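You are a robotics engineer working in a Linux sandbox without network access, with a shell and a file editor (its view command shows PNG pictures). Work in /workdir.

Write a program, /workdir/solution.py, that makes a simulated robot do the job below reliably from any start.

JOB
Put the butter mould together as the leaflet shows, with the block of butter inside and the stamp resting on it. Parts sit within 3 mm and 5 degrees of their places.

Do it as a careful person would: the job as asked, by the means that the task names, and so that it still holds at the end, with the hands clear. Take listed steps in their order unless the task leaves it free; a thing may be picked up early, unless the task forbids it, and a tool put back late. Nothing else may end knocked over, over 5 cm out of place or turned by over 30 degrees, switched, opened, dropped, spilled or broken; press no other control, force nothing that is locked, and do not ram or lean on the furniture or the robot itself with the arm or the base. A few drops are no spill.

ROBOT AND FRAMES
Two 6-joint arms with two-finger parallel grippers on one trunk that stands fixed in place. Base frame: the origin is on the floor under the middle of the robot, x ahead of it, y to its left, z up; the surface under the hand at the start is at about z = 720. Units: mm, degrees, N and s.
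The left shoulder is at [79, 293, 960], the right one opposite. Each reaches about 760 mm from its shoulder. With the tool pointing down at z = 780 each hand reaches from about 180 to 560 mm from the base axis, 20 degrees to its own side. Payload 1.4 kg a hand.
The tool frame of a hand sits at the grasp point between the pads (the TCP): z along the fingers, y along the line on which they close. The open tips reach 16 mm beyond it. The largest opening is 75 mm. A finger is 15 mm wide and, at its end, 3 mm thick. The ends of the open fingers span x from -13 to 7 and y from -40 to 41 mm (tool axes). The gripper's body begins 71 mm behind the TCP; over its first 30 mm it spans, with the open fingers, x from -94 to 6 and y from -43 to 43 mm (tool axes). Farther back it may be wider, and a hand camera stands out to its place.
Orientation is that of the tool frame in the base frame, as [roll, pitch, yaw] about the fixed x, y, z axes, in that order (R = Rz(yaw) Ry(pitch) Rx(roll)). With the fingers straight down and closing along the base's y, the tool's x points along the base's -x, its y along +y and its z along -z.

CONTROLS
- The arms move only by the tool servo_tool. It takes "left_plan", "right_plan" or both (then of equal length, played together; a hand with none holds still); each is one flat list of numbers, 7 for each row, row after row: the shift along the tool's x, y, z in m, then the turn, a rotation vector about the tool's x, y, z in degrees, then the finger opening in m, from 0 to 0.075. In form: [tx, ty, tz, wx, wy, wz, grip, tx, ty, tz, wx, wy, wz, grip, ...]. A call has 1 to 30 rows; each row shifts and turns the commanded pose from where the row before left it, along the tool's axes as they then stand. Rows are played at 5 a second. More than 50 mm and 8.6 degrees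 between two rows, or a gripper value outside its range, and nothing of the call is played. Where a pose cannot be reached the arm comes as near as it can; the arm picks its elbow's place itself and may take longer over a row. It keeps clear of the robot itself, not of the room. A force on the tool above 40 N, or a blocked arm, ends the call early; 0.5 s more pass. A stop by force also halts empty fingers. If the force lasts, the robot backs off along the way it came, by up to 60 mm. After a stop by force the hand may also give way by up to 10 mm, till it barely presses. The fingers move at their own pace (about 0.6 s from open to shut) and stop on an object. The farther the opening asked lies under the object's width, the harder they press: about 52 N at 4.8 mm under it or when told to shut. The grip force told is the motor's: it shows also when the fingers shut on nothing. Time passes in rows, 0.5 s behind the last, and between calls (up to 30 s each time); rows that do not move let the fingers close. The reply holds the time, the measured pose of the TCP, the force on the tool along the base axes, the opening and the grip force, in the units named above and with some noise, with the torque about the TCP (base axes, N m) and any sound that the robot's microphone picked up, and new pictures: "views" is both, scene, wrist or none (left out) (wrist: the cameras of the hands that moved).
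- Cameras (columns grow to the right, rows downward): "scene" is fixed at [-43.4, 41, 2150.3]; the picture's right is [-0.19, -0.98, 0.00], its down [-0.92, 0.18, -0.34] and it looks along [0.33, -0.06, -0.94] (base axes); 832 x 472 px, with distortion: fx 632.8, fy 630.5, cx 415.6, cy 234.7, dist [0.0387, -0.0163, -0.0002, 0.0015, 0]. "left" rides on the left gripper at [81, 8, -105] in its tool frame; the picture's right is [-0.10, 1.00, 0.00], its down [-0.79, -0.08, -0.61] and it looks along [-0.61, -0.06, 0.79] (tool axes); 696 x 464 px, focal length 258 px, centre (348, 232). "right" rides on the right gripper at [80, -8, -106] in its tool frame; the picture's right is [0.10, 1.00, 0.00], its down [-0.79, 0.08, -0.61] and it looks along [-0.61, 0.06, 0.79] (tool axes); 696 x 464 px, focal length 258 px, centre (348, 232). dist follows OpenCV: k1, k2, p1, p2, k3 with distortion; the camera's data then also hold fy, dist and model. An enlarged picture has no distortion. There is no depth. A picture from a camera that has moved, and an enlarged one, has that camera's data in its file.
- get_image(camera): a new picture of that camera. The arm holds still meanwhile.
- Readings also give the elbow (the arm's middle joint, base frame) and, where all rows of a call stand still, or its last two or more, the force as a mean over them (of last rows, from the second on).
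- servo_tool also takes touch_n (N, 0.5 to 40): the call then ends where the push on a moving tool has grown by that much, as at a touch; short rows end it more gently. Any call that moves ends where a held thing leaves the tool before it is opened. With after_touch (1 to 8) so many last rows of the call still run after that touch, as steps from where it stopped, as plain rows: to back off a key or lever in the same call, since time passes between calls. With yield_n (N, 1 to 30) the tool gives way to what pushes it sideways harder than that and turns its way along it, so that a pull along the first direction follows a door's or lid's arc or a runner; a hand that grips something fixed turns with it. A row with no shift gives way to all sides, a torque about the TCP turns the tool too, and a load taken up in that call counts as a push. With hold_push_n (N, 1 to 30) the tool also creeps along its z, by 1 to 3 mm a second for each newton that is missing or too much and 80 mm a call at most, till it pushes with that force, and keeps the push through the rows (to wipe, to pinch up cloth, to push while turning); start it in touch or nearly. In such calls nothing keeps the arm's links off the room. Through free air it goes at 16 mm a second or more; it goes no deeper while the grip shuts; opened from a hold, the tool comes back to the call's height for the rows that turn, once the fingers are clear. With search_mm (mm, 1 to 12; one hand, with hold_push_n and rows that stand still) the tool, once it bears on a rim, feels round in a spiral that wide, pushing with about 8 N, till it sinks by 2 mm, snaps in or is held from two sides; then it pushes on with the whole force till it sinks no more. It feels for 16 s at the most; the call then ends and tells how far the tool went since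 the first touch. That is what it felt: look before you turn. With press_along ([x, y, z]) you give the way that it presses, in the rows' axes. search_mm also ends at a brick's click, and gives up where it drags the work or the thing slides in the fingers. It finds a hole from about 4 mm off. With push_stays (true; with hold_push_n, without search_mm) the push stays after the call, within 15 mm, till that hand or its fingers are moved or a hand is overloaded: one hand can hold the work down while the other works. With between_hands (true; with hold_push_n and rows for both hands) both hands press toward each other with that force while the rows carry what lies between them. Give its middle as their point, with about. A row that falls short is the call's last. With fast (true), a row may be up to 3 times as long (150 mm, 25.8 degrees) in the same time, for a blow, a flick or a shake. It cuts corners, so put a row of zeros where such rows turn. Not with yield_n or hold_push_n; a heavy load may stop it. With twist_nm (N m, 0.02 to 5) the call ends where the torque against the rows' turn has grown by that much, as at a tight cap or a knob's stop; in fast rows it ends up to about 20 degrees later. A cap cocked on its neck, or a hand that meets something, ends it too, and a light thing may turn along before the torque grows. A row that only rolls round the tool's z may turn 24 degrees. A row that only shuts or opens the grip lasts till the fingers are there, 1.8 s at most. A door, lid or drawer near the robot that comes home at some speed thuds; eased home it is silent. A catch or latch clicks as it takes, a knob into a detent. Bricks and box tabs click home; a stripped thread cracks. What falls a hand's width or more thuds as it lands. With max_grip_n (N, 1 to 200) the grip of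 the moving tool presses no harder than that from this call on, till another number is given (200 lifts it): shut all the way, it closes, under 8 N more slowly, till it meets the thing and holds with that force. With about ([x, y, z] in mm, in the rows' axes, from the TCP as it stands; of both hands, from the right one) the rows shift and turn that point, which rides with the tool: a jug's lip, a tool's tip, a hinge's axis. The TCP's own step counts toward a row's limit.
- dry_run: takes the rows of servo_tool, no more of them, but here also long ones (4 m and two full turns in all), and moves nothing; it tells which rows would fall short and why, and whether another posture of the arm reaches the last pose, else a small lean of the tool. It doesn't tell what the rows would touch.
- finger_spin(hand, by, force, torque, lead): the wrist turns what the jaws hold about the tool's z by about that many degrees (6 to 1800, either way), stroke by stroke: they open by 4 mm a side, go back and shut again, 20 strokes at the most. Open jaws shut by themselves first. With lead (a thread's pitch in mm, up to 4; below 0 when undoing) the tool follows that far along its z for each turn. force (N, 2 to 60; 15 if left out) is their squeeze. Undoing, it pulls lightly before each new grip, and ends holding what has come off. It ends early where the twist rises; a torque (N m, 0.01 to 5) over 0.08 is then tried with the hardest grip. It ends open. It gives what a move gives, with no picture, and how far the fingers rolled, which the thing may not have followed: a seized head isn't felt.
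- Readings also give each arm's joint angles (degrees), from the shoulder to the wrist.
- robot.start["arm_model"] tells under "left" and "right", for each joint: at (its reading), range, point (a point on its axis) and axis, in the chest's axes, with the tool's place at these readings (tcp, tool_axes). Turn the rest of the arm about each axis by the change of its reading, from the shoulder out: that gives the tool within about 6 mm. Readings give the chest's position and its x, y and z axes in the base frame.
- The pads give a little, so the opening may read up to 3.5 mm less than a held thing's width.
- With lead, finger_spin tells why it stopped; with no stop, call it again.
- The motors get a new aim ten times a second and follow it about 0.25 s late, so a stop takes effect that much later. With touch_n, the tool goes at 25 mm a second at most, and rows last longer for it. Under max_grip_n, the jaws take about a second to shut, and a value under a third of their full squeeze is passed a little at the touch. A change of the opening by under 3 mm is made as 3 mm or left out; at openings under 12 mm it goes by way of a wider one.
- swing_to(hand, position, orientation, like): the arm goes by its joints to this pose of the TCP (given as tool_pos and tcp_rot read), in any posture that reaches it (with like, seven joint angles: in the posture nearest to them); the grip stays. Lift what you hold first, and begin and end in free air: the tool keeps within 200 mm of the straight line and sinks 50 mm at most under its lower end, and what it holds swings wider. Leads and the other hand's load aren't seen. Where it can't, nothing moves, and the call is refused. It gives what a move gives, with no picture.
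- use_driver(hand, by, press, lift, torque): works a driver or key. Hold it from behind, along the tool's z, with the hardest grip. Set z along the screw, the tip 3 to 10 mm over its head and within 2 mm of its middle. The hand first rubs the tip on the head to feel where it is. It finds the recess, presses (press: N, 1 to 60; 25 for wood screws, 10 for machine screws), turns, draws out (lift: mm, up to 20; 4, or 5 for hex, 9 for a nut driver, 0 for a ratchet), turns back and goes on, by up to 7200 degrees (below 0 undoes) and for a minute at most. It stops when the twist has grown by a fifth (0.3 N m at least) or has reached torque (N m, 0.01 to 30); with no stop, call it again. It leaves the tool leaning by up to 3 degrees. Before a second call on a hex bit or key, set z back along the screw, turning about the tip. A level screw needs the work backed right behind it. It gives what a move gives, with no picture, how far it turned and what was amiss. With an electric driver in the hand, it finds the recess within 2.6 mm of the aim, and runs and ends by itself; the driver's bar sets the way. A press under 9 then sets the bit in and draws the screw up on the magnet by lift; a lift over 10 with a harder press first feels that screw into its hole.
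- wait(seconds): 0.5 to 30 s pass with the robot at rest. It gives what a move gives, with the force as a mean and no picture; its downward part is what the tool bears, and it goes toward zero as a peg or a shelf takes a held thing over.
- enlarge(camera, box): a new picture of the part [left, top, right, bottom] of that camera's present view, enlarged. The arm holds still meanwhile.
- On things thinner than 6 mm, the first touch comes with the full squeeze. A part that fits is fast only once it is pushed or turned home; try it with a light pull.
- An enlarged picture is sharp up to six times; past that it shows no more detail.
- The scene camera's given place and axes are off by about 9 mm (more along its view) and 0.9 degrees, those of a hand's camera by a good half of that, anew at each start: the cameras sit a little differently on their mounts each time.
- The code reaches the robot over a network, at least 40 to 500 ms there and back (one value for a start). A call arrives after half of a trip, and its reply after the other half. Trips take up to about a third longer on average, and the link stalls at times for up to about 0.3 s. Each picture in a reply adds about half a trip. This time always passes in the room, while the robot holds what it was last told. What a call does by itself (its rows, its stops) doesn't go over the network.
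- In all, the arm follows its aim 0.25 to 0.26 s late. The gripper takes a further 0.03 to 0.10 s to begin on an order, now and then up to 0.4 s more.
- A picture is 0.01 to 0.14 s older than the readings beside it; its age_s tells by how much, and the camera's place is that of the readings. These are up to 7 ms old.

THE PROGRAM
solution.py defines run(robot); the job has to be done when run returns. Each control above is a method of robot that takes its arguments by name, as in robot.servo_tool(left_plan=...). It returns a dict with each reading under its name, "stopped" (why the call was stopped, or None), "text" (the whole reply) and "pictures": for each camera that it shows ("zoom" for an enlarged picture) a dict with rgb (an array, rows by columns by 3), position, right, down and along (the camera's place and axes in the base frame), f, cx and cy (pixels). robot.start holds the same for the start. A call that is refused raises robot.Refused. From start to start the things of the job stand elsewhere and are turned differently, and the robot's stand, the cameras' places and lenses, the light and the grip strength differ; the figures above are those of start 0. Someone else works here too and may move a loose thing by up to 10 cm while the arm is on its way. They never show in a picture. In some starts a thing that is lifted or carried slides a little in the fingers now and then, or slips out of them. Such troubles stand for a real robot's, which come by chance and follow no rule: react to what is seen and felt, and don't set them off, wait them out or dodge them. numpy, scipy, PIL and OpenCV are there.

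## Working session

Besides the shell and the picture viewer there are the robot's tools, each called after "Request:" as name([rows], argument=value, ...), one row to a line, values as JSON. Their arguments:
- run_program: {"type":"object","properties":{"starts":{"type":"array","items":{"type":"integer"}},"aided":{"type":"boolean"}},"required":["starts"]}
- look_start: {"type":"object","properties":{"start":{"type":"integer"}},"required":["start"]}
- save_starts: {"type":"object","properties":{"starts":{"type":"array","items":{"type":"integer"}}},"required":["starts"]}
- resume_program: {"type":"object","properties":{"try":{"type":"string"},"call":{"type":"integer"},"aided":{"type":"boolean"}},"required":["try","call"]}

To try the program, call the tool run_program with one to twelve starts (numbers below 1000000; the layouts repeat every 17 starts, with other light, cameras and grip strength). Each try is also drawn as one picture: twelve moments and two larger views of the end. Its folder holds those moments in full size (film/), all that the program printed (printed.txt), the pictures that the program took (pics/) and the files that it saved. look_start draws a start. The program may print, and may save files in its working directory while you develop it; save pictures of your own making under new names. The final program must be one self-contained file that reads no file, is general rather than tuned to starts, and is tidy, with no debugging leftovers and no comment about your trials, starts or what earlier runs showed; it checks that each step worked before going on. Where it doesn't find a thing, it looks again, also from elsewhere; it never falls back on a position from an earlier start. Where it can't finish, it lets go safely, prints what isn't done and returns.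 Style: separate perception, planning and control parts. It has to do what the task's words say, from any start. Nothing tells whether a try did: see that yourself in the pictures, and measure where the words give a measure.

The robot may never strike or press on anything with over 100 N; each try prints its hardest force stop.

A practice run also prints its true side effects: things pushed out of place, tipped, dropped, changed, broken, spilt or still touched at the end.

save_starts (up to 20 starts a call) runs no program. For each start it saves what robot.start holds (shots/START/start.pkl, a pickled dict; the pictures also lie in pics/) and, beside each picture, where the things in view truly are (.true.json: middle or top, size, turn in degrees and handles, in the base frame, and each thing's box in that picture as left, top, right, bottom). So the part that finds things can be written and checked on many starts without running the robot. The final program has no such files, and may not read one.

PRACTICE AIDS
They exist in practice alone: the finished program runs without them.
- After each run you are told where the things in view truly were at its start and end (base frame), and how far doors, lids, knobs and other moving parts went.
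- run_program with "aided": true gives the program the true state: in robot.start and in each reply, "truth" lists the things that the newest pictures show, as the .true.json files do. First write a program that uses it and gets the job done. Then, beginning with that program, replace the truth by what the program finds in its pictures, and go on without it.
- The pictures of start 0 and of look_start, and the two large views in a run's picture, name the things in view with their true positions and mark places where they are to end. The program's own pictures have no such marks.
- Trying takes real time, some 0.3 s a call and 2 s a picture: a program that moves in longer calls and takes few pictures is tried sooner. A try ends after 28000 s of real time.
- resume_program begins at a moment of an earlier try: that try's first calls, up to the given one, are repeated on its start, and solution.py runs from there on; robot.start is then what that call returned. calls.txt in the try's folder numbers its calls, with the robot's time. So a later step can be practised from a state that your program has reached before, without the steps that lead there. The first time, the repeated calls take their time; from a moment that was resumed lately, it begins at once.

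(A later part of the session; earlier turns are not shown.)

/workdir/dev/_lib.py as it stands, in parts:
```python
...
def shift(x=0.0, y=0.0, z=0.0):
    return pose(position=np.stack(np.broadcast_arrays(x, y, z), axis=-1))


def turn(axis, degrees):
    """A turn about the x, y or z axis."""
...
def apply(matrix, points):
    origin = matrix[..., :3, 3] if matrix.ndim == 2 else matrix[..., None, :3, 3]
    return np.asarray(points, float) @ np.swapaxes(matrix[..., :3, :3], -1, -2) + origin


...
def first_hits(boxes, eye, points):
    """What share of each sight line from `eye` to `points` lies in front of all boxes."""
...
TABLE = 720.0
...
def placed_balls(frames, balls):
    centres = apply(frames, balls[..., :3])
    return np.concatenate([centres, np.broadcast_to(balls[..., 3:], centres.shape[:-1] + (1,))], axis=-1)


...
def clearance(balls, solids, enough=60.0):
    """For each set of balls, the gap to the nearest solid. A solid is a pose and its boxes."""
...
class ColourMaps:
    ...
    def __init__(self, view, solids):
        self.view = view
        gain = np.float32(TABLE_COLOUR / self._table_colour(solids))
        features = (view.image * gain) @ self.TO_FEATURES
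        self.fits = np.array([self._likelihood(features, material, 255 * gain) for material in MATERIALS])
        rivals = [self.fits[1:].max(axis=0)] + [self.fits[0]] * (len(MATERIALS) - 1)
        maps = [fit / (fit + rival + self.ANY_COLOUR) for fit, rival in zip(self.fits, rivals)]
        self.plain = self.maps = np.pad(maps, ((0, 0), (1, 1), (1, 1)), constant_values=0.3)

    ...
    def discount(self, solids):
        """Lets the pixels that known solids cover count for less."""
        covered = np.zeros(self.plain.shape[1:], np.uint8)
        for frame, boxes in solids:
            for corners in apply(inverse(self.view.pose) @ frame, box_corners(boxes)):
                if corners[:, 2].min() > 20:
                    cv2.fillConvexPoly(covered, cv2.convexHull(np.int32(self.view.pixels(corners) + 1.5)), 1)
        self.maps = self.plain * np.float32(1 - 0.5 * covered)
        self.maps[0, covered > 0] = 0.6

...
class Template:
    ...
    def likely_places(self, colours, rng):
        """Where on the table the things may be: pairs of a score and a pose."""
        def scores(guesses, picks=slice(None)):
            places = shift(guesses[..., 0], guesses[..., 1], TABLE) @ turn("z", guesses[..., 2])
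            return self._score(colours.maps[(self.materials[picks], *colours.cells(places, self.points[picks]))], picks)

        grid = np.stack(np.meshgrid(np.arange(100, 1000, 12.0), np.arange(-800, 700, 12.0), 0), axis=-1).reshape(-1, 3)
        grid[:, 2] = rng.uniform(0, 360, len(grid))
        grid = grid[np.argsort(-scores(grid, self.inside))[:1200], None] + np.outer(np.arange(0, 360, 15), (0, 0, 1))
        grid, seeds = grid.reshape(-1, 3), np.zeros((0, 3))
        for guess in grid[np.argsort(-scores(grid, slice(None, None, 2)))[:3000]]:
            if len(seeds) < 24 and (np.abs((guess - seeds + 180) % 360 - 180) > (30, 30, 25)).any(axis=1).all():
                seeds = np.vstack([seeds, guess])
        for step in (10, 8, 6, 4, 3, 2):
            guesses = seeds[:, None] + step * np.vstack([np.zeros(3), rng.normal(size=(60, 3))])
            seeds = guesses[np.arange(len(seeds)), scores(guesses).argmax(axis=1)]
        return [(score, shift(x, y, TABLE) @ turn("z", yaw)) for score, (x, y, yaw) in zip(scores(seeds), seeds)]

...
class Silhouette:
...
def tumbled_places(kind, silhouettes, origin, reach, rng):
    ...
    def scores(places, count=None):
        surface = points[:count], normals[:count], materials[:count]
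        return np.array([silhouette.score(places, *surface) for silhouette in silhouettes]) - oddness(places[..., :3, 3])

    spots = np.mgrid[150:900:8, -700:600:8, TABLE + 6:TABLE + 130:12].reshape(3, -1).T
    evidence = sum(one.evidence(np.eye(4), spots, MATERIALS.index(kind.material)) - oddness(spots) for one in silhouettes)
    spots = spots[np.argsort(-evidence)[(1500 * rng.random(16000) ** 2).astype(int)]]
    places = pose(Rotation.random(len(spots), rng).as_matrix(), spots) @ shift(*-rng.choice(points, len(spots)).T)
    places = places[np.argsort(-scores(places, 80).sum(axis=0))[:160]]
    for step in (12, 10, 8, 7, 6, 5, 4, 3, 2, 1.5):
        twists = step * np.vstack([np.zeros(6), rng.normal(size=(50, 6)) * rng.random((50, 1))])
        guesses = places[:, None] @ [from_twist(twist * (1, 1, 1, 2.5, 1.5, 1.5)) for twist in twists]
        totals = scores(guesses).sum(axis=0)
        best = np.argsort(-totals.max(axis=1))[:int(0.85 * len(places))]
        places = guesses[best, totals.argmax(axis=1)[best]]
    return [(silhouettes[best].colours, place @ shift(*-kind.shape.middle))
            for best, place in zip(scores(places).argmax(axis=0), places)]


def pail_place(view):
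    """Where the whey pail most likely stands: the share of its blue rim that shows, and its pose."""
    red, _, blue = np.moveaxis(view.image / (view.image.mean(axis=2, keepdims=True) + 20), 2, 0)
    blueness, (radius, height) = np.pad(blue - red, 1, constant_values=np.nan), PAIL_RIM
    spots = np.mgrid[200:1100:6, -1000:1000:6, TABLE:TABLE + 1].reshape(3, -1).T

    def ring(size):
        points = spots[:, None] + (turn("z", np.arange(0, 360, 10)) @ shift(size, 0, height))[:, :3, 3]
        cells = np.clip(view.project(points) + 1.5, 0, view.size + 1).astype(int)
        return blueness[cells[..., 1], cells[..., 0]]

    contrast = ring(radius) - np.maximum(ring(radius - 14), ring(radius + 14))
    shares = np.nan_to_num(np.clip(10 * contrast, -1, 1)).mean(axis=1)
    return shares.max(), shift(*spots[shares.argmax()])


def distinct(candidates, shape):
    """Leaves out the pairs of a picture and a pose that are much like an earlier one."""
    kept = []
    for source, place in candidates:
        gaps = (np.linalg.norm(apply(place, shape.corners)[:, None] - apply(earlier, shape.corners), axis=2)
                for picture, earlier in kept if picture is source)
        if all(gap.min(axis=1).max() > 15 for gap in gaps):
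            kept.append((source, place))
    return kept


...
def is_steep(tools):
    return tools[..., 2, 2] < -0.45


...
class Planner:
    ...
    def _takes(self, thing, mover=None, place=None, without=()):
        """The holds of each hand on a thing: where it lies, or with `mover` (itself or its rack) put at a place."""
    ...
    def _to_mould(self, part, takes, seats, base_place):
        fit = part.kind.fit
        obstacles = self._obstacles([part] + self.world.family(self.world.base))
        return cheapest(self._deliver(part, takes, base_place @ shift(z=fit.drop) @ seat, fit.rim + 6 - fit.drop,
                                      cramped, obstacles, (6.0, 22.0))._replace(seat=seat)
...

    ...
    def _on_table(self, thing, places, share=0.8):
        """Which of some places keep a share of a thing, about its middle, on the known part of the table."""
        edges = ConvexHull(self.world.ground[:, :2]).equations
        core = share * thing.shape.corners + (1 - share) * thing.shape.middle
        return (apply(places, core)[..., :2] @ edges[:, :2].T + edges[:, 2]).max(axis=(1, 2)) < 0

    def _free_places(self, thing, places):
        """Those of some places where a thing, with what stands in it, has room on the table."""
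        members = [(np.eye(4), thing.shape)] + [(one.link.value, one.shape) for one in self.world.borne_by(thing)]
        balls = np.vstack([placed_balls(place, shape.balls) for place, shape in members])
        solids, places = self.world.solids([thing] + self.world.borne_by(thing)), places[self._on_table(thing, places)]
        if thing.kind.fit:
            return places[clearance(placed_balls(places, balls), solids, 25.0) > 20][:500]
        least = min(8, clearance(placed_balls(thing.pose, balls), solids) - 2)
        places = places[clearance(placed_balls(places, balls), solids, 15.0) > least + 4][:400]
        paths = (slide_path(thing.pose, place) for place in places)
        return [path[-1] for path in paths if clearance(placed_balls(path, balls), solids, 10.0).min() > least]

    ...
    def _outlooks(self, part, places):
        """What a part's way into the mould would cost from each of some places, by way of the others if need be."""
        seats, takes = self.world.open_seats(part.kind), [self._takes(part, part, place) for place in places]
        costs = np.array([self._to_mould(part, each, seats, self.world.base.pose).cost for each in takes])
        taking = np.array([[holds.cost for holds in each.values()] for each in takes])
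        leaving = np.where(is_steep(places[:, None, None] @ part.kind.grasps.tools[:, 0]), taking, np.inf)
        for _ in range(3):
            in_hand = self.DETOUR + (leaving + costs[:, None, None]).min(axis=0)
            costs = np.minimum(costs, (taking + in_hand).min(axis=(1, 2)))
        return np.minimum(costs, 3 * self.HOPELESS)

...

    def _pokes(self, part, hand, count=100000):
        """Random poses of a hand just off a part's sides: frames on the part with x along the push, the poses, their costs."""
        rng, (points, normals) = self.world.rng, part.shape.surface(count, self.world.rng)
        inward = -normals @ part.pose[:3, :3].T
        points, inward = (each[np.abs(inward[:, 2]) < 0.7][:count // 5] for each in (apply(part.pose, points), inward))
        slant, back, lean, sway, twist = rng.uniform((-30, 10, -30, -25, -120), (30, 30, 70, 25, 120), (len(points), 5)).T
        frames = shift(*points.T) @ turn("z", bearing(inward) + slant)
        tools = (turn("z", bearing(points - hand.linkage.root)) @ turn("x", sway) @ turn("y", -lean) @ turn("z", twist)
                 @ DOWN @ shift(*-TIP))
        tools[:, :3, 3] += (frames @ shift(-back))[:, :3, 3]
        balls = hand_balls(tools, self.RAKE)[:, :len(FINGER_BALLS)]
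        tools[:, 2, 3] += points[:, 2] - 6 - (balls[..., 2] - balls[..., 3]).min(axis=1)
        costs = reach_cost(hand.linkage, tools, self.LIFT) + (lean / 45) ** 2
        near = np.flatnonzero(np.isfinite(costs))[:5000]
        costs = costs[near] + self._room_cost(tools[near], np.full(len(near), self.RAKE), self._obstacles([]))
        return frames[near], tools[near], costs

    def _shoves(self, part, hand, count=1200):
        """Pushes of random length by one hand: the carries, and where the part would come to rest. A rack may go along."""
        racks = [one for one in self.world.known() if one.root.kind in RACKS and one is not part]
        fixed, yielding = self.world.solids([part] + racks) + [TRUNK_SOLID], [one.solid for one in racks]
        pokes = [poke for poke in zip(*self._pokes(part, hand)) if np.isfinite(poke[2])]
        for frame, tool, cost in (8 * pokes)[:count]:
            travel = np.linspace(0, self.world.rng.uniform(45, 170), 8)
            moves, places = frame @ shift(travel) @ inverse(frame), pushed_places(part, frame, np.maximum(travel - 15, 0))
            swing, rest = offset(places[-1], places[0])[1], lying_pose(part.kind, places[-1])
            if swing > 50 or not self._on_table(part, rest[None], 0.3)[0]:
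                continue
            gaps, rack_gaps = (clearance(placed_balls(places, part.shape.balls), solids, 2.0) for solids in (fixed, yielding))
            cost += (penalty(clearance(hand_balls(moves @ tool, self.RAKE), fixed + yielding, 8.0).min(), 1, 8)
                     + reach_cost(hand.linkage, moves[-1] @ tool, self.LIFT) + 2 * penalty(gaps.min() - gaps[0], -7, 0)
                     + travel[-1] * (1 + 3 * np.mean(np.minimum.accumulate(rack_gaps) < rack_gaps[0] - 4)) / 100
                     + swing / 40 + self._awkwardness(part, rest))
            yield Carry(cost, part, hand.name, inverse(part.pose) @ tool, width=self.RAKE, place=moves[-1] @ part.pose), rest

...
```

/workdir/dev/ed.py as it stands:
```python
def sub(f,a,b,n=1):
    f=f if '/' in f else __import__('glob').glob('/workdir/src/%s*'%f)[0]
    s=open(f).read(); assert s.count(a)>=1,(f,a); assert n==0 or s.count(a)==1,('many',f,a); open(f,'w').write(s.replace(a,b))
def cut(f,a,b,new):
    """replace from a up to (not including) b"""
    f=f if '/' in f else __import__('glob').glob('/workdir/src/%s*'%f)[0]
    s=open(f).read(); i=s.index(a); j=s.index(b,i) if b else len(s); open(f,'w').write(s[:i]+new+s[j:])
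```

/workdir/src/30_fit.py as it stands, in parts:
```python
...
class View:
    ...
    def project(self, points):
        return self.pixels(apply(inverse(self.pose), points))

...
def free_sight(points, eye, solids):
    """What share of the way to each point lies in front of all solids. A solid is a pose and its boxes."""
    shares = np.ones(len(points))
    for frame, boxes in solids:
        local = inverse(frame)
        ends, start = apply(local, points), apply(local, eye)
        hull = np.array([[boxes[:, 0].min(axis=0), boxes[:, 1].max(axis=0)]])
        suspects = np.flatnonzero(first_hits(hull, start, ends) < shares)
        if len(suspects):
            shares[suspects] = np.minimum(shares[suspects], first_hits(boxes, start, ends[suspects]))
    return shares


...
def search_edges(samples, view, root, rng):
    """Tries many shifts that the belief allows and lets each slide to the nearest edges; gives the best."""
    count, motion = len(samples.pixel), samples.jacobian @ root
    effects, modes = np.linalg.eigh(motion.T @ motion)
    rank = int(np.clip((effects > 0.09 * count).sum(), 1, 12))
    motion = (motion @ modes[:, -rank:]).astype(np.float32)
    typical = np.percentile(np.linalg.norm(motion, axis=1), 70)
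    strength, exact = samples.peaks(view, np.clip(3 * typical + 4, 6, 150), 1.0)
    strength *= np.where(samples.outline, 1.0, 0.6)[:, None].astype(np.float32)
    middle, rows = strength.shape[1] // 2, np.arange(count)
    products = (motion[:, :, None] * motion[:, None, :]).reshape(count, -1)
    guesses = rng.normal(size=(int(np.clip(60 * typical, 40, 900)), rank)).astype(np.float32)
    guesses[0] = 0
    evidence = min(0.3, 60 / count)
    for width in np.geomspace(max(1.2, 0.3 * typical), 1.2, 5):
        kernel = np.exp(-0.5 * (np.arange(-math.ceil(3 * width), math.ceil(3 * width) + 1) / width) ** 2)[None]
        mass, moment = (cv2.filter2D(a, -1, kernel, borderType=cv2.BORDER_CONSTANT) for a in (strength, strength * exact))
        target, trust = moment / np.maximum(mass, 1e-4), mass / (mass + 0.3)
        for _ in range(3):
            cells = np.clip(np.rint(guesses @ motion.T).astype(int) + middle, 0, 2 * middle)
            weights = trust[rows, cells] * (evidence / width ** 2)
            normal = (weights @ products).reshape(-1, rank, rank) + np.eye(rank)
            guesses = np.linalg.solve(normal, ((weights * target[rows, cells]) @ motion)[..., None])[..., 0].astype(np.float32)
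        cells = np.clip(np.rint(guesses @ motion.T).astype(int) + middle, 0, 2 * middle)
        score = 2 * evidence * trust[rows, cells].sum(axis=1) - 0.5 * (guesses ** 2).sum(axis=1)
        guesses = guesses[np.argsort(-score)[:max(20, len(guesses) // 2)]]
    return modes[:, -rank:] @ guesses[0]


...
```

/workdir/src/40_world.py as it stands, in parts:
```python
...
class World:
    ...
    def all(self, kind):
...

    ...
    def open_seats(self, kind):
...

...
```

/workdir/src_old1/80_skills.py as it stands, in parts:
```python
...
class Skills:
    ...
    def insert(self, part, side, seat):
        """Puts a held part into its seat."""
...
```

```bash
cd /workdir && grep -n -B14 -A12 "STOP" runs/049_start234/log.txt | cut -c1-220; grep -n -B10 -A3 "base is not" runs/049_start234/log.txt | cut -c1-200
```

```text
215-[246 525s]   REL [-0.7  0.9 -0.   0.7 -0.4 -0.1] base [ 429.4 -123.7] -97.4
216-[246 525s]  > push_home True
217-[246 525s]  > _centre
218-[246 525s]  > push_home True
219-[246 525s]  > let_go
220-[249 531s]  > _check_seated
221-[250 531s]    look 109 r B=0.87 S=0.98 S=0.99 E=0.94 
222-[251 531s]    look 110 l B=0.96 S=0.94 S=0.99 E=0.89 
223-[251 531s]   REL [ 0.4 -0.2 -0.  -0.   0.1 -0.1] base [ 429.3 -123.5] -97.4
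224-[251 531s]  SEATED end board
225-[251 531s] === PLAN end board left cost 2.8 [ -6.2   0.   48.7   0.  -40.    0. ] SEAT [52.  0.]
226-[254 538s]    look 111 l SR=0.85 E=0.84 
227-[256 540s]    look 112 l SR=0.81 E=0.96 
228-[261 548s]    look 113 l SR=0.80 E=0.93 
229:[262 549s] STOP servo_tool stopped in row 1 (left hand): the force on the tool passed its limit at 40 N (the readings are from after the stop); the commanded pose is now the measured one []
230-[265 553s]    look 114 l E=0.80 
231-[265 553s]  taken, width 9.2 N 50.8 in hand [ 1.8 -0.1 -0.2 -0.2 -0.6  0. ]
232-[265 553s]  > deliver
233-[267 558s]    look 115 r B=0.74 S=0.99 S=0.99 E=0.95 E=0.96 
234-[268 558s]    look 116 l B=0.88 S=0.99 S=0.98 E=0.97 E=0.93 
235-[268 558s]   REL [-12.7  -2.5  70.2   1.7   3.1  -0.8] base [ 429.9 -124.5] -97.3
236-[268 558s]  > _land
237-[275 580s]    look 117 r B=0.76 S=0.99 S=0.96 E=0.99 E=0.97 
238-[276 580s]    look 118 l B=1.00 S=0.99 S=0.97 E=0.97 E=0.94 
239-[276 580s]   REL [  0.   -3.3  74.8 -11.8  -7.8  -1.1] base [ 429.9 -124.7] -97.3
240-[280 586s]    look 119 r B=0.77 S=0.98 S=0.97 E=0.99 E=0.95 
241-[281 586s]    look 120 l B=0.82 S=1.00 S=0.97 E=1.00 E=0.91 
28-[18 9s]  find stamp True [ 393.2 -395.3  720.2] 27 tilt 0 
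29-[19 9s]    look 18 s Sl=0.87 
30-[19 9s]  find slab True [ 271.7 -271.   719.7] 50 tilt 0 
31-[19 9s]  pail []
32-[19 9s]  survey 21 lost []
33-[19 9s] === PLAN base right cost 36.1 [-28.1  -0.   31.4 -15.7   0.  179.3] TABLE [ 467.4 -138.9] [89.7 49.5] z
34-[22 54s]    look 22 r B=0.99 
35-[24 56s]    look 23 r B=0.08 
36-[25 56s]    look 24 r B=0.38 
37-[26 56s]    look 25 l B=0.28 
38:[26 56s] MISHAP the base is not where it was in take
39-[26 56s]  > rise
40-[26 56s]  > rise
41-[32 66s]    look 26 s B=0.99 
```

```bash
cd /workdir/dev && sed -i 's/^import tracemalloc/import _lib,tracemalloc/' t_mem.py && python3 t_mem.py; sed -n 1,45p ../src/10_geometry.py; cat ../src/22_linkage.py
```

```text
rss peak 83 now 83 shared 42
rss peak 540 now 327 shared 53
rss peak 625 now 415 shared 53
rss peak 625 now 491 shared 53
World.survey 340, Planner._shove 270, Planner._pokes 269, Shape.surface 269, World.find 238, World._standing_places 238, Template.likely_places 238, ColourMaps.cells 234, box_distance 211, World._tumbled_places 176, pail_place 166, Planner.next_carry 164, Planner._towards_mould 164, Planner._regrasp 158, Planner._outlooks 158, hand_balls 142, placed_balls 142, tumbled_places 130, Silhouette.score 127, World.colour_views 116, Silhouette.evidence 111, Planner._room_cost 79, Silhouette.__init__ 78, Planner._free_places 68, free_sight 67, Template._score 67, World._line_up 66, World.fit 66, World._fit_once 66, fit_edges 66, Planner._base_slide 64, ColourMaps.__init__ 63, Planner._slide 63, clearance 62, Planner._on_table 46, Planner._to_mould 43, Planner._hand_over 40, reach_cost 23, Planner._takes 22, Planner._after_sliding 18, Linkage.inverse 18, World.__init__ 16, ColourMaps.discount 16, ColourMaps._likelihood 13
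# ----------------------------------------------------------------------------
# Geometry
# ----------------------------------------------------------------------------

def pose(rotation=np.eye(3), position=(0, 0, 0)):
    """A 4 x 4 rigid transform, or an array of them."""
    matrix = np.zeros(np.broadcast_shapes(np.shape(rotation)[:-2], np.shape(position)[:-1]) + (4, 4))
    matrix[..., :3, :3], matrix[..., :3, 3], matrix[..., 3, 3] = rotation, position, 1
    return matrix


def shift(x=0.0, y=0.0, z=0.0):
    return pose(position=np.stack(np.broadcast_arrays(x, y, z), axis=-1))


def turn(axis, degrees):
    """A turn about the x, y or z axis."""
    i, j = {"x": (1, 2), "y": (2, 0), "z": (0, 1)}[axis]
    cos, sin = np.cos(np.radians(degrees)), np.sin(np.radians(degrees))
    matrix = np.broadcast_to(np.eye(4), np.shape(degrees) + (4, 4)).copy()
    matrix[..., i, i], matrix[..., i, j], matrix[..., j, i], matrix[..., j, j] = cos, -sin, sin, cos
    return matrix


def inverse(matrix):
    back = np.swapaxes(matrix[..., :3, :3], -1, -2)
    return pose(back, -(back @ matrix[..., :3, 3:])[..., 0])


def apply(matrix, points):
    origin = matrix[..., :3, 3] if matrix.ndim == 2 else matrix[..., None, :3, 3]
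    return np.asarray(points, float) @ np.swapaxes(matrix[..., :3, :3], -1, -2) + origin


def from_twist(twist):
    """The transform of a shift (mm) and a rotation vector (degrees)."""
    return pose(cv2.Rodrigues(np.radians(np.asarray(twist[3:], float)))[0], twist[:3])


def to_twist(matrix):
    return np.r_[matrix[:3, 3], Rotation.from_matrix(matrix[:3, :3]).as_rotvec(degrees=True)]


def adjoint(matrix):
    """Carries small twists from the frame `matrix` to the frame it is given in."""
class Linkage:
    """The kinematics of one arm. Joint angles run from the shoulder out; all methods take arrays."""

    UPPER_ARM, FOREARM, WRIST, SHOULDER_OFFSET, STRAIGHT_ELBOW = 264.0, 252.25, 74.0, 20.0, 13.76
    TOOL = shift(44.0, 0.0, 166.27)
    LOW = np.array([-148, -88, 22, -88, 2, -118.0])
    HIGH = np.array([173, 118, 175, 88, 178, 118.0])
    STIFFNESS = np.array([80, 80, 80, 10, 10, 10.0])     # N m a radian

    def __init__(self, side):
        self.sign = 1 if side == "right" else -1
        self.root = np.array([60, -300 * self.sign, 960.0])

    def frames(self, joints):
        """Frames at the shoulder, the elbow, the forearm's end, the wrist and the tool; z runs along each link."""
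        q = np.moveaxis(np.asarray(joints, float), -1, 0)
        shoulder = shift(*self.root) @ turn("z", self.sign * q[0]) @ shift(self.SHOULDER_OFFSET) @ turn("y", q[1])
        elbow = shoulder @ shift(z=self.UPPER_ARM) @ turn("y", q[2] - self.STRAIGHT_ELBOW)
        knuckle = elbow @ shift(z=self.FOREARM) @ turn("y", q[3] + self.STRAIGHT_ELBOW)
        wrist = knuckle @ shift(z=self.WRIST) @ turn("x", self.sign * (q[4] - 90))
        return shoulder, elbow, knuckle, wrist, wrist @ turn("z", self.sign * q[5]) @ self.TOOL

    def forward(self, joints):
        return self.frames(joints)[-1]

    def inverse(self, tool, spare=0.0):
        """The joint angles for a tool pose; beyond reach, those of the arm `spare` mm short of straight."""
        wrist = tool @ inverse(self.TOOL)
        x, y, z = np.moveaxis(wrist[..., :3, 3] - self.root, -1, 0)
        azimuth = np.degrees(np.arctan2(y, x))
        local = turn("z", -azimuth) @ wrist
        pitch = np.arctan2(local[..., 0, 2], local[..., 2, 2]) % (2 * math.pi)
        sideways = -np.degrees(np.arcsin(np.clip(local[..., 1, 2], -1, 1)))
        roll = np.degrees(np.arctan2(local[..., 1, 0], local[..., 1, 1]))
        out, up = np.hypot(x, y) - self.SHOULDER_OFFSET - self.WRIST * np.sin(pitch), z - self.WRIST * np.cos(pitch)
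        a, b = self.UPPER_ARM, self.FOREARM
        span = np.minimum(np.hypot(out, up), a + b - spare)
        bend = np.arccos(np.clip((span ** 2 - a * a - b * b) / (2 * a * b), -1, 1))
        lean = np.degrees(np.arctan2(out, up) - np.arctan2(b * np.sin(bend), a + b * np.cos(bend)))
        elbow = np.degrees(bend) + self.STRAIGHT_ELBOW
        return np.stack([self.sign * azimuth, lean, elbow, np.degrees(pitch) - lean - elbow,
                         90 + self.sign * sideways, self.sign * roll], axis=-1)

    def margin(self, joints):
        """How many degrees the tightest joint is from the end of its range."""
        return np.minimum(joints - self.LOW, self.HIGH - joints).min(axis=-1)

    def jacobian(self, joints):
        """The tool's twist, in its own frame, for one degree of each joint."""
        steps = inverse(self.forward(joints)) @ self.forward(joints + 1e-3 * np.eye(6))
        return np.vstack([steps[:, :3, 3].T, np.degrees(steps[:, (2, 0, 1), (1, 2, 0)]).T]) / 1e-3

    def give(self, joints, point, force):
        """How far the joints must be sent on for a point of the tool to push with a force (robot's frame)."""
        levers = self.forward(joints)[:3, :3] @ (adjoint(shift(*-point)) @ self.jacobian(joints))[:3]
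        return np.degrees(np.degrees(1e-3 * levers).T @ force / self.STIFFNESS)
```

```bash
cd /workdir && python3 - <<'E'
import sys; sys.path.insert(0,'dev')
from ed import *
sub('10','''def pose(rotation=np.eye(3)''','''def in_batches(function, items, size=1000):
    """A function's values for a long array, worked out a piece at a time to spare memory."""
    return np.concatenate([function(items[first:first + size]) for first in range(0, max(len(items), 1), size)])


def pose(rotation=np.eye(3)''')
sub('30',"""            shares[suspects] = np.minimum(shares[suspects], first_hits(boxes, start, ends[suspects]))
""","""            hits = in_batches(functools.partial(first_hits, boxes, start), ends[suspects])
            shares[suspects] = np.minimum(shares[suspects], hits)
""")
sub('35','''        grid = np.stack(np.meshgrid(''','''        def best(guesses, picks, count):
            return guesses[np.argsort(-in_batches(lambda batch: scores(batch, picks), guesses))[:count]]

        grid = np.stack(np.meshgrid(''')
sub('35',"grid = grid[np.argsort(-scores(grid, self.inside))[:1200], None] + np.outer","grid = best(grid, self.inside, 1200)[:, None] + np.outer")
sub('35',"for guess in grid[np.argsort(-scores(grid, slice(None, None, 2)))[:3000]]:","for guess in best(grid, slice(None, None, 2), 3000):")
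sub('35',"maps = [fit / (fit + rival + self.ANY_COLOUR) for fit","maps = [np.float16(fit / (fit + rival + self.ANY_COLOUR)) for fit")
sub('35',"self.plain * np.float32(1 - 0.5 * covered)","self.plain * np.float16(1 - 0.5 * covered)")
sub('35',"places = places[np.argsort(-scores(places, 80).sum(axis=0))[:160]]","places = places[np.argsort(-in_batches(lambda batch: scores(batch, 80).sum(axis=0), places))[:160]]")
sub('35',"totals = scores(guesses).sum(axis=0)","totals = in_batches(lambda batch: scores(batch).sum(axis=0), guesses, 10)")
cut('35',"    spots = np.mgrid[200:1100:6","\n\ndef distinct",'''    rings = (turn("z", np.arange(0, 360, 10)) @ shift(radius + np.c_[[0, -14, 14]], 0, height))[..., :3, 3]

    def blue_share(centres):
        cells = np.clip(view.project(centres[:, None] + rings[:, None]) + 1.5, 0, view.size + 1).astype(int)
        rim, inside, outside = blueness[cells[..., 1], cells[..., 0]]
        return np.nan_to_num(np.clip(10 * (rim - np.maximum(inside, outside)), -1, 1)).mean(axis=1)

    spots = np.mgrid[200:1100:6, -1000:1000:6, TABLE:TABLE + 1].reshape(3, -1).T
    shares = in_batches(blue_share, spots)
    return shares.max(), shift(*spots[shares.argmax()])
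''')
cut('62',"        seats, takes = self.world.open_seats(part.kind), [self._takes(part, part, place)","        for _ in range(3):\n            in_hand",'''        def options(place):
            takes = self._takes(part, part, place)
            direct = self._to_mould(part, takes, self.world.open_seats(part.kind), self.world.base.pose)
            holding = [holds.cost for holds in takes.values()]
            return direct.cost, holding, np.where(is_steep(place @ part.kind.grasps.tools[:, 0]), holding, np.inf)

        costs, taking, leaving = map(np.array, zip(*map(options, places)))
''')
sub('62',"def _pokes(self, part, hand, count=100000):","def _pokes(self, part, hand, count=10000):")
sub('62',"near = np.flatnonzero(np.isfinite(costs))[:5000]","near = np.flatnonzero(np.isfinite(costs))[:count // 20]")
sub('62',"pokes = [poke for poke in zip(*self._pokes(part, hand)) if","pokes = [poke for _ in range(10) for poke in zip(*self._pokes(part, hand)) if")
sub('62',"""        return (apply(places, core)[..., :2] @ edges[:, :2].T + edges[:, 2]).max(axis=(1, 2)) < 0
""","""        return in_batches(lambda batch: (apply(batch, core)[..., :2] @ edges[:, :2].T < -edges[:, 2]).all(axis=(1, 2)), places)
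""")
sub('62',"""            return places[clearance(placed_balls(places, balls), solids, 25.0) > 20][:500]
""","""            return places[in_batches(lambda batch: clearance(placed_balls(batch, balls), solids, 25.0), places) > 20][:500]
""")
E
cd dev; python3 t_mem.py; grep -n "def fit_edges" -B75 -A50 ../src/30_fit.py | sed -n 1,140p
```

```text
rss peak 83 now 83 shared 42
rss peak 296 now 236 shared 53
rss peak 296 now 264 shared 53
rss peak 315 now 295 shared 53
World.survey 159, World.colour_views 86, World._tumbled_places 71, World.find 71, World._line_up 66, World.fit 66, World._fit_once 66, fit_edges 66, Planner.next_carry 64, Planner._base_slide 64, Planner._slide 63, Planner._free_places 63, clearance 49, Silhouette.__init__ 48, Planner._towards_mould 46, Planner._to_mould 43, ColourMaps.__init__ 42, Planner._hand_over 40, box_distance 33, Planner._shove 28, World._standing_places 28, Planner._pokes 27, Shape.surface 27, Template.likely_places 25, Planner._regrasp 25, Planner._outlooks 25, placed_balls 24, ColourMaps.cells 24, reach_cost 23, Planner._takes 22, Planner._room_cost 21, Planner._after_sliding 18, hand_balls 18, Linkage.inverse 18, tumbled_places 17, pail_place 16, World.__init__ 16, free_sight 14, ColourMaps._likelihood 13
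149-    """The visible edge points of some bodies, and how they move across their edges in a picture."""
150-
151-    def __init__(self, belief, view, bodies, solids):
152-        camera, camera_jacobian = view.pose, belief.jacobian(view.chain)
153-        parts = [self._of_body(view, camera, body, solids, belief.jacobian(body.chain) - camera_jacobian)
154-                 for body in bodies]
155-        self.owner = np.concatenate([np.full(len(part[0]), i) for i, part in enumerate(parts)])
156-        self.pixel, self.normal, self.jacobian, self.outline, self.noise = map(np.concatenate, zip(*parts))
157-
158-    @staticmethod
159-    def _of_body(view, camera, body, solids, twist_jacobian):
160-        shape, frame, eye = body.shape, body.pose, camera[:3, 3]
161-        to_camera = inverse(camera) @ frame
162-        index, points, outline = shape.edges_from(apply(inverse(frame), eye))
163-        outward = (shape.face_a + shape.face_b)[index]
164-        keep = view.shows(view.pixels(apply(to_camera, points)), 3) & (outline | (shape.radius == 0))
165-        keep[keep] = ~hidden(apply(frame, (shape.points[index] + 0.05 * outward)[keep]), eye, solids)
166-        index, points, outline, outward = index[keep], points[keep], outline[keep], outward[keep]
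167-        seen = apply(to_camera, points)
168-        pixel = view.pixels(seen)
169-        tangent = view.pixels(apply(to_camera, points + 0.1 * shape.along[index])) - pixel
170-        normal = tangent[:, ::-1] * (1, -1) / (np.linalg.norm(tangent, axis=1, keepdims=True) + 1e-9)
171-        beside = view.pixels(apply(to_camera, points + 0.1 * outward)) - pixel
172-        normal *= np.where((beside * normal).sum(1) < 0, -1, 1)[:, None]
173-        slope = normal * view.focal / seen[:, 2:]
174-        gradient = np.c_[slope, -(slope * seen[:, :2]).sum(1) / seen[:, 2]]
175-        by_twist = np.c_[gradient, np.radians(np.cross(seen, gradient))]
176-        # The samples of one edge share its error, so each counts for less the more there are.
177-        shared = 0.15 ** 2 + ((0.08 + 0.1 * shape.radius) * view.focal[0] / seen[:, 2]) ** 2
178-        noise = 0.4 ** 2 + shared * np.bincount(shape.edge[index], minlength=1)[shape.edge[index]]
179-        return pixel, normal, by_twist @ adjoint(inverse(camera)) @ twist_jacobian, outline, noise
180-
181-    def peaks(self, view, reach, step):
182-        """Strengths and exact offsets of the picture's edges on a line across each sample."""
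183-        offsets = step * np.arange(-math.ceil(reach / step) - 2, math.ceil(reach / step) + 3)
184-        line = self.pixel[:, None] + offsets[None, :, None] * self.normal[:, None]
185-        tangent = self.normal[:, None, ::-1] * (1, -1)
186-        profile = sum(view.colours(line + t * tangent) for t in (-1.5, 0, 1.5)) / 3
187-        contrast = np.linalg.norm(profile[:, 2:] - profile[:, :-2], axis=2) / (2 * step)
188-        before, here, after = contrast[:, :-2], contrast[:, 1:-1], contrast[:, 2:]
189-        is_peak = (here > before) & (here >= after) & view.shows(line[:, 2:-2], 1)
190-        strength = is_peak * np.clip((here / (25 + profile[:, 2:-2].mean(axis=2)) - 0.015) / 0.06, 0, 1)
191-        exact = offsets[2:-2] + is_peak * step * 0.5 * (before - after) / np.minimum(before - 2 * here + after, -1e-9)
192-        return strength.astype(np.float32), exact.astype(np.float32)
193-
194-
195-def search_edges(samples, view, root, rng):
196-    """Tries many shifts that the belief allows and lets each slide to the nearest edges; gives the best."""
197-    count, motion = len(samples.pixel), samples.jacobian @ root
198-    effects, modes = np.linalg.eigh(motion.T @ motion)
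199-    rank = int(np.clip((effects > 0.09 * count).sum(), 1, 12))
200-    motion = (motion @ modes[:, -rank:]).astype(np.float32)
201-    typical = np.percentile(np.linalg.norm(motion, axis=1), 70)
202-    strength, exact = samples.peaks(view, np.clip(3 * typical + 4, 6, 150), 1.0)
203-    strength *= np.where(samples.outline, 1.0, 0.6)[:, None].astype(np.float32)
204-    middle, rows = strength.shape[1] // 2, np.arange(count)
205-    products = (motion[:, :, None] * motion[:, None, :]).reshape(count, -1)
206-    guesses = rng.normal(size=(int(np.clip(60 * typical, 40, 900)), rank)).astype(np.float32)
207-    guesses[0] = 0
208-    evidence = min(0.3, 60 / count)
209-    for width in np.geomspace(max(1.2, 0.3 * typical), 1.2, 5):
210-        kernel = np.exp(-0.5 * (np.arange(-math.ceil(3 * width), math.ceil(3 * width) + 1) / width) ** 2)[None]
211-        mass, moment = (cv2.filter2D(a, -1, kernel, borderType=cv2.BORDER_CONSTANT) for a in (strength, strength * exact))
212-        target, trust = moment / np.maximum(mass, 1e-4), mass / (mass + 0.3)
213-        for _ in range(3):
214-            cells = np.clip(np.rint(guesses @ motion.T).astype(int) + middle, 0, 2 * middle)
215-            weights = trust[rows, cells] * (evidence / width ** 2)
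216-            normal = (weights @ products).reshape(-1, rank, rank) + np.eye(rank)
217-            guesses = np.linalg.solve(normal, ((weights * target[rows, cells]) @ motion)[..., None])[..., 0].astype(np.float32)
218-        cells = np.clip(np.rint(guesses @ motion.T).astype(int) + middle, 0, 2 * middle)
219-        score = 2 * evidence * trust[rows, cells].sum(axis=1) - 0.5 * (guesses ** 2).sum(axis=1)
220-        guesses = guesses[np.argsort(-score)[:max(20, len(guesses) // 2)]]
221-    return modes[:, -rank:] @ guesses[0]
222-
223-
224:def fit_edges(belief, view, bodies, solids, rng):
225-    """Updates the belief so that the bodies' edges lie on the picture's.
226-
227-    Returns, for each body, the share of its visible edges that the picture bears out, and their number of samples.
228-    """
229-    prior = belief.save()
230-    values, vectors = np.linalg.eigh(belief.covariance)
231-    root = vectors * np.sqrt(np.maximum(values, 0))
232-    change = np.zeros(len(root))
233-    for stage, reach in enumerate((None, 5, 3, 2, 1.5)):
234-        samples = EdgeSamples(belief, view, bodies, solids())
235-        if len(samples.pixel) < 12:
236-            belief.restore(prior)
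237-            return [(0.0, 0)] * len(bodies)
238-        if reach is None:
239-            change = search_edges(samples, view, root, rng)
240-        else:
241-            strength, exact = samples.peaks(view, reach, 0.5)
242-            best = (strength * np.exp(-0.5 * (exact / (0.6 * reach)) ** 2)).argmax(axis=1)
243-            strength, offset = (a[np.arange(len(best)), best] for a in (strength, exact))
244-            motion, step = samples.jacobian @ root, np.zeros(len(root))
245-            for _ in range(3):
246-                miss = offset - motion @ step
247-                weights = strength / samples.noise / (1 + (miss / (0.3 * reach)) ** 2) ** 2
248-                information = (motion.T * weights) @ motion + np.eye(len(root))
249-                step = np.linalg.solve(information, motion.T @ (weights * offset) - change)
250-            change = change + step
251-        belief.restore(prior, root @ change)
252-    belief.covariance = root @ np.linalg.solve(information, root.T)
253-    borne_out = (strength > 0.15) & (np.abs(offset - motion @ step) < 1.0)
254-    counts = np.where(samples.outline, 1.0, 0.3 + 0.7 * borne_out)
255-    owned = [samples.owner == i for i in range(len(bodies))]
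256-    return [(borne_out[own].sum() / max(counts[own].sum(), 1), int(own.sum())) for own in owned]
257-
258-
259-def groove_evidence(view, place, solids):
260-    """How strongly a view shows a side board's grooves on the face where its model has them; negative for the other.
261-
262-    Each probe is a line of points across a groove's place, on a face or on the top edge, with plain wood at both ends.
263-    """
264-    spots = [(3.5, 70, 0, 1)] * 3 + [(6, z, 1, 0) for z in range(25, 70, 10)]
265-    probes = [([(x + step, sign * y, z) for step in (-9.5, -2.5, 0, 2.5, 9.5)], (0, sign * out, up), -sign)
266-              for x in (52, -52) for sign in (1, -1) for y, z, out, up in spots]
267-    eye, total = view.pose[:3, 3], 0.0
268-    for points, normal, vote in probes:
269-        points = apply(place, points)
270-        pixels, ray = view.project(points), eye - points[2]
271-        if (ray @ place[:3, :3] @ normal > 0.35 * np.linalg.norm(ray) and np.linalg.norm(pixels[0] - pixels[-1]) > 16
272-                and view.shows(pixels).all() and not hidden(points, eye, solids).any()):
273-            light = np.log(view.colours(pixels[None])[0].mean(axis=1) + 10)
274-            contrast = np.abs(light[1:-1, None] - light[[0, -1]]).min(axis=1).max()
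```

```bash
cd /workdir && ls dev src && cat dev/all_detect.sh dev/all_plan.sh && wc -l src/*.py && free -m
```

```text
dev:
_lib.py
all_detect.sh
all_plan.sh
attempts.py
basic.py
brief.sh
build.py
colours.py
drops.py
ed.py
fall.py
fallback_034.py
fallback_039.py
fallen.pkl
fingers.py
fingers2.py
harness.py
kb.py
keys.py
kin.py
kp.py
lay.png
lay.py
laydraw.py
layouts.py
m1.png
m2.png
meas1.py
measure.py
mont.py
moves.py
offline.py
resume.sh
seated_stats.py
span.sh
t8.py
t_base.py
t_body.py
t_cal.py
t_cand.py
t_detect.py
t_fall.py
t_fallen.py
t_find.py
t_find2.py
t_grip.py
t_grip2.py
t_grip3.py
t_hand.py
t_ins.py
t_leaf.py
t_leaf2.py
t_mem.py
t_moves.py
t_pail.py
t_plan.py
t_prec.py
t_prec2.py
t_prec3.py
t_recon.py
t_state.py
t_survey.py
t_way.py
t_way2.py
t_weak.py
truth.py
x_fric.py
x_joint.py
x_stiff.py

src:
00_head.py
10_geometry.py
20_shape.py
22_linkage.py
24_hand.py
25_room.py
26_parts.py
30_fit.py
35_detect.py
40_world.py
60_routes.py
62_plan.py
70_arm.py
80_skills.py
90_job.py
cd /workdir/dev; export OMP_NUM_THREADS=1 OPENBLAS_NUM_THREADS=1
timeout 550 python3 t_detect.py 17 18 19 20 21 22 23 24 25 > /tmp/a.txt & sleep 1; timeout 550 python3 t_detect.py 26 27 28 29 30 31 32 33 > /tmp/b.txt; wait; cat /tmp/a.txt /tmp/b.txt
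cd /workdir/dev; export OMP_NUM_THREADS=1 OPENBLAS_NUM_THREADS=1
timeout 560 python3 t_plan.py 17 18 19 20 21 22 23 24 25 > /tmp/a.txt 2>&1 & sleep 1; timeout 560 python3 t_plan.py 26 27 28 29 30 31 32 33 > /tmp/b.txt 2>&1; wait; cat /tmp/a.txt /tmp/b.txt
    18 src/00_head.py
   114 src/10_geometry.py
    78 src/20_shape.py
    56 src/22_linkage.py
    52 src/24_hand.py
    30 src/25_room.py
   205 src/26_parts.py
   276 src/30_fit.py
   204 src/35_detect.py
   447 src/40_world.py
    69 src/60_routes.py
   424 src/62_plan.py
   127 src/70_arm.py
   350 src/80_skills.py
   118 src/90_job.py
  2568 total
               total        used        free      shared  buff/cache   available
Mem:            3984         374        3492          13         378        3609
Swap:              0           0           0
```

```bash
cd /workdir && cat dev/build.py && python3 dev/build.py && sh dev/all_detect.sh 2>&1 | tail -60
```

```text
"""python3 dev/build.py [test.py] -> solution.py"""
import glob,sys
parts=[open(f).read().strip('\n') for f in sorted(glob.glob('/workdir/src/*.py'))]+[open(f).read().strip('\n') for f in sys.argv[1:]]
open('/workdir/solution.py','w').write('\n\n\n'.join(parts)+'\n')
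Traceback (most recent call last):
  File "/workdir/dev/t_detect.py", line 22, in <module>
    mont([overlay(w,p.view,w.known()) for p in pics],f'/tmp/det{n}.png',2)
                                               ^^^^
TypeError: 'NoneType' object is not iterable
Traceback (most recent call last):
  File "/workdir/dev/t_detect.py", line 22, in <module>
    mont([overlay(w,p.view,w.known()) for p in pics],f'/tmp/det{n}.png',2)
                                               ^^^^
TypeError: 'NoneType' object is not iterable
17 True LOST [] err 2/0 long : 0.82(s87)[6/0] 0.58(s73)[370/63] | butte: 0.81(r90s76l65)[1/-0] 0.00(r71)[12/-24] 13s
26 True LOST [] err 10/1 long : 0.80(s86)[9/0] 0.66(s62)[19/77] | short: 0.81(s87)[8/-0] 0.57(s63)[443/-6] | butte: 0.84(s85l-r-)[9/-0] | slab: 0.85(r96s97l-)[8/1] 9s
```

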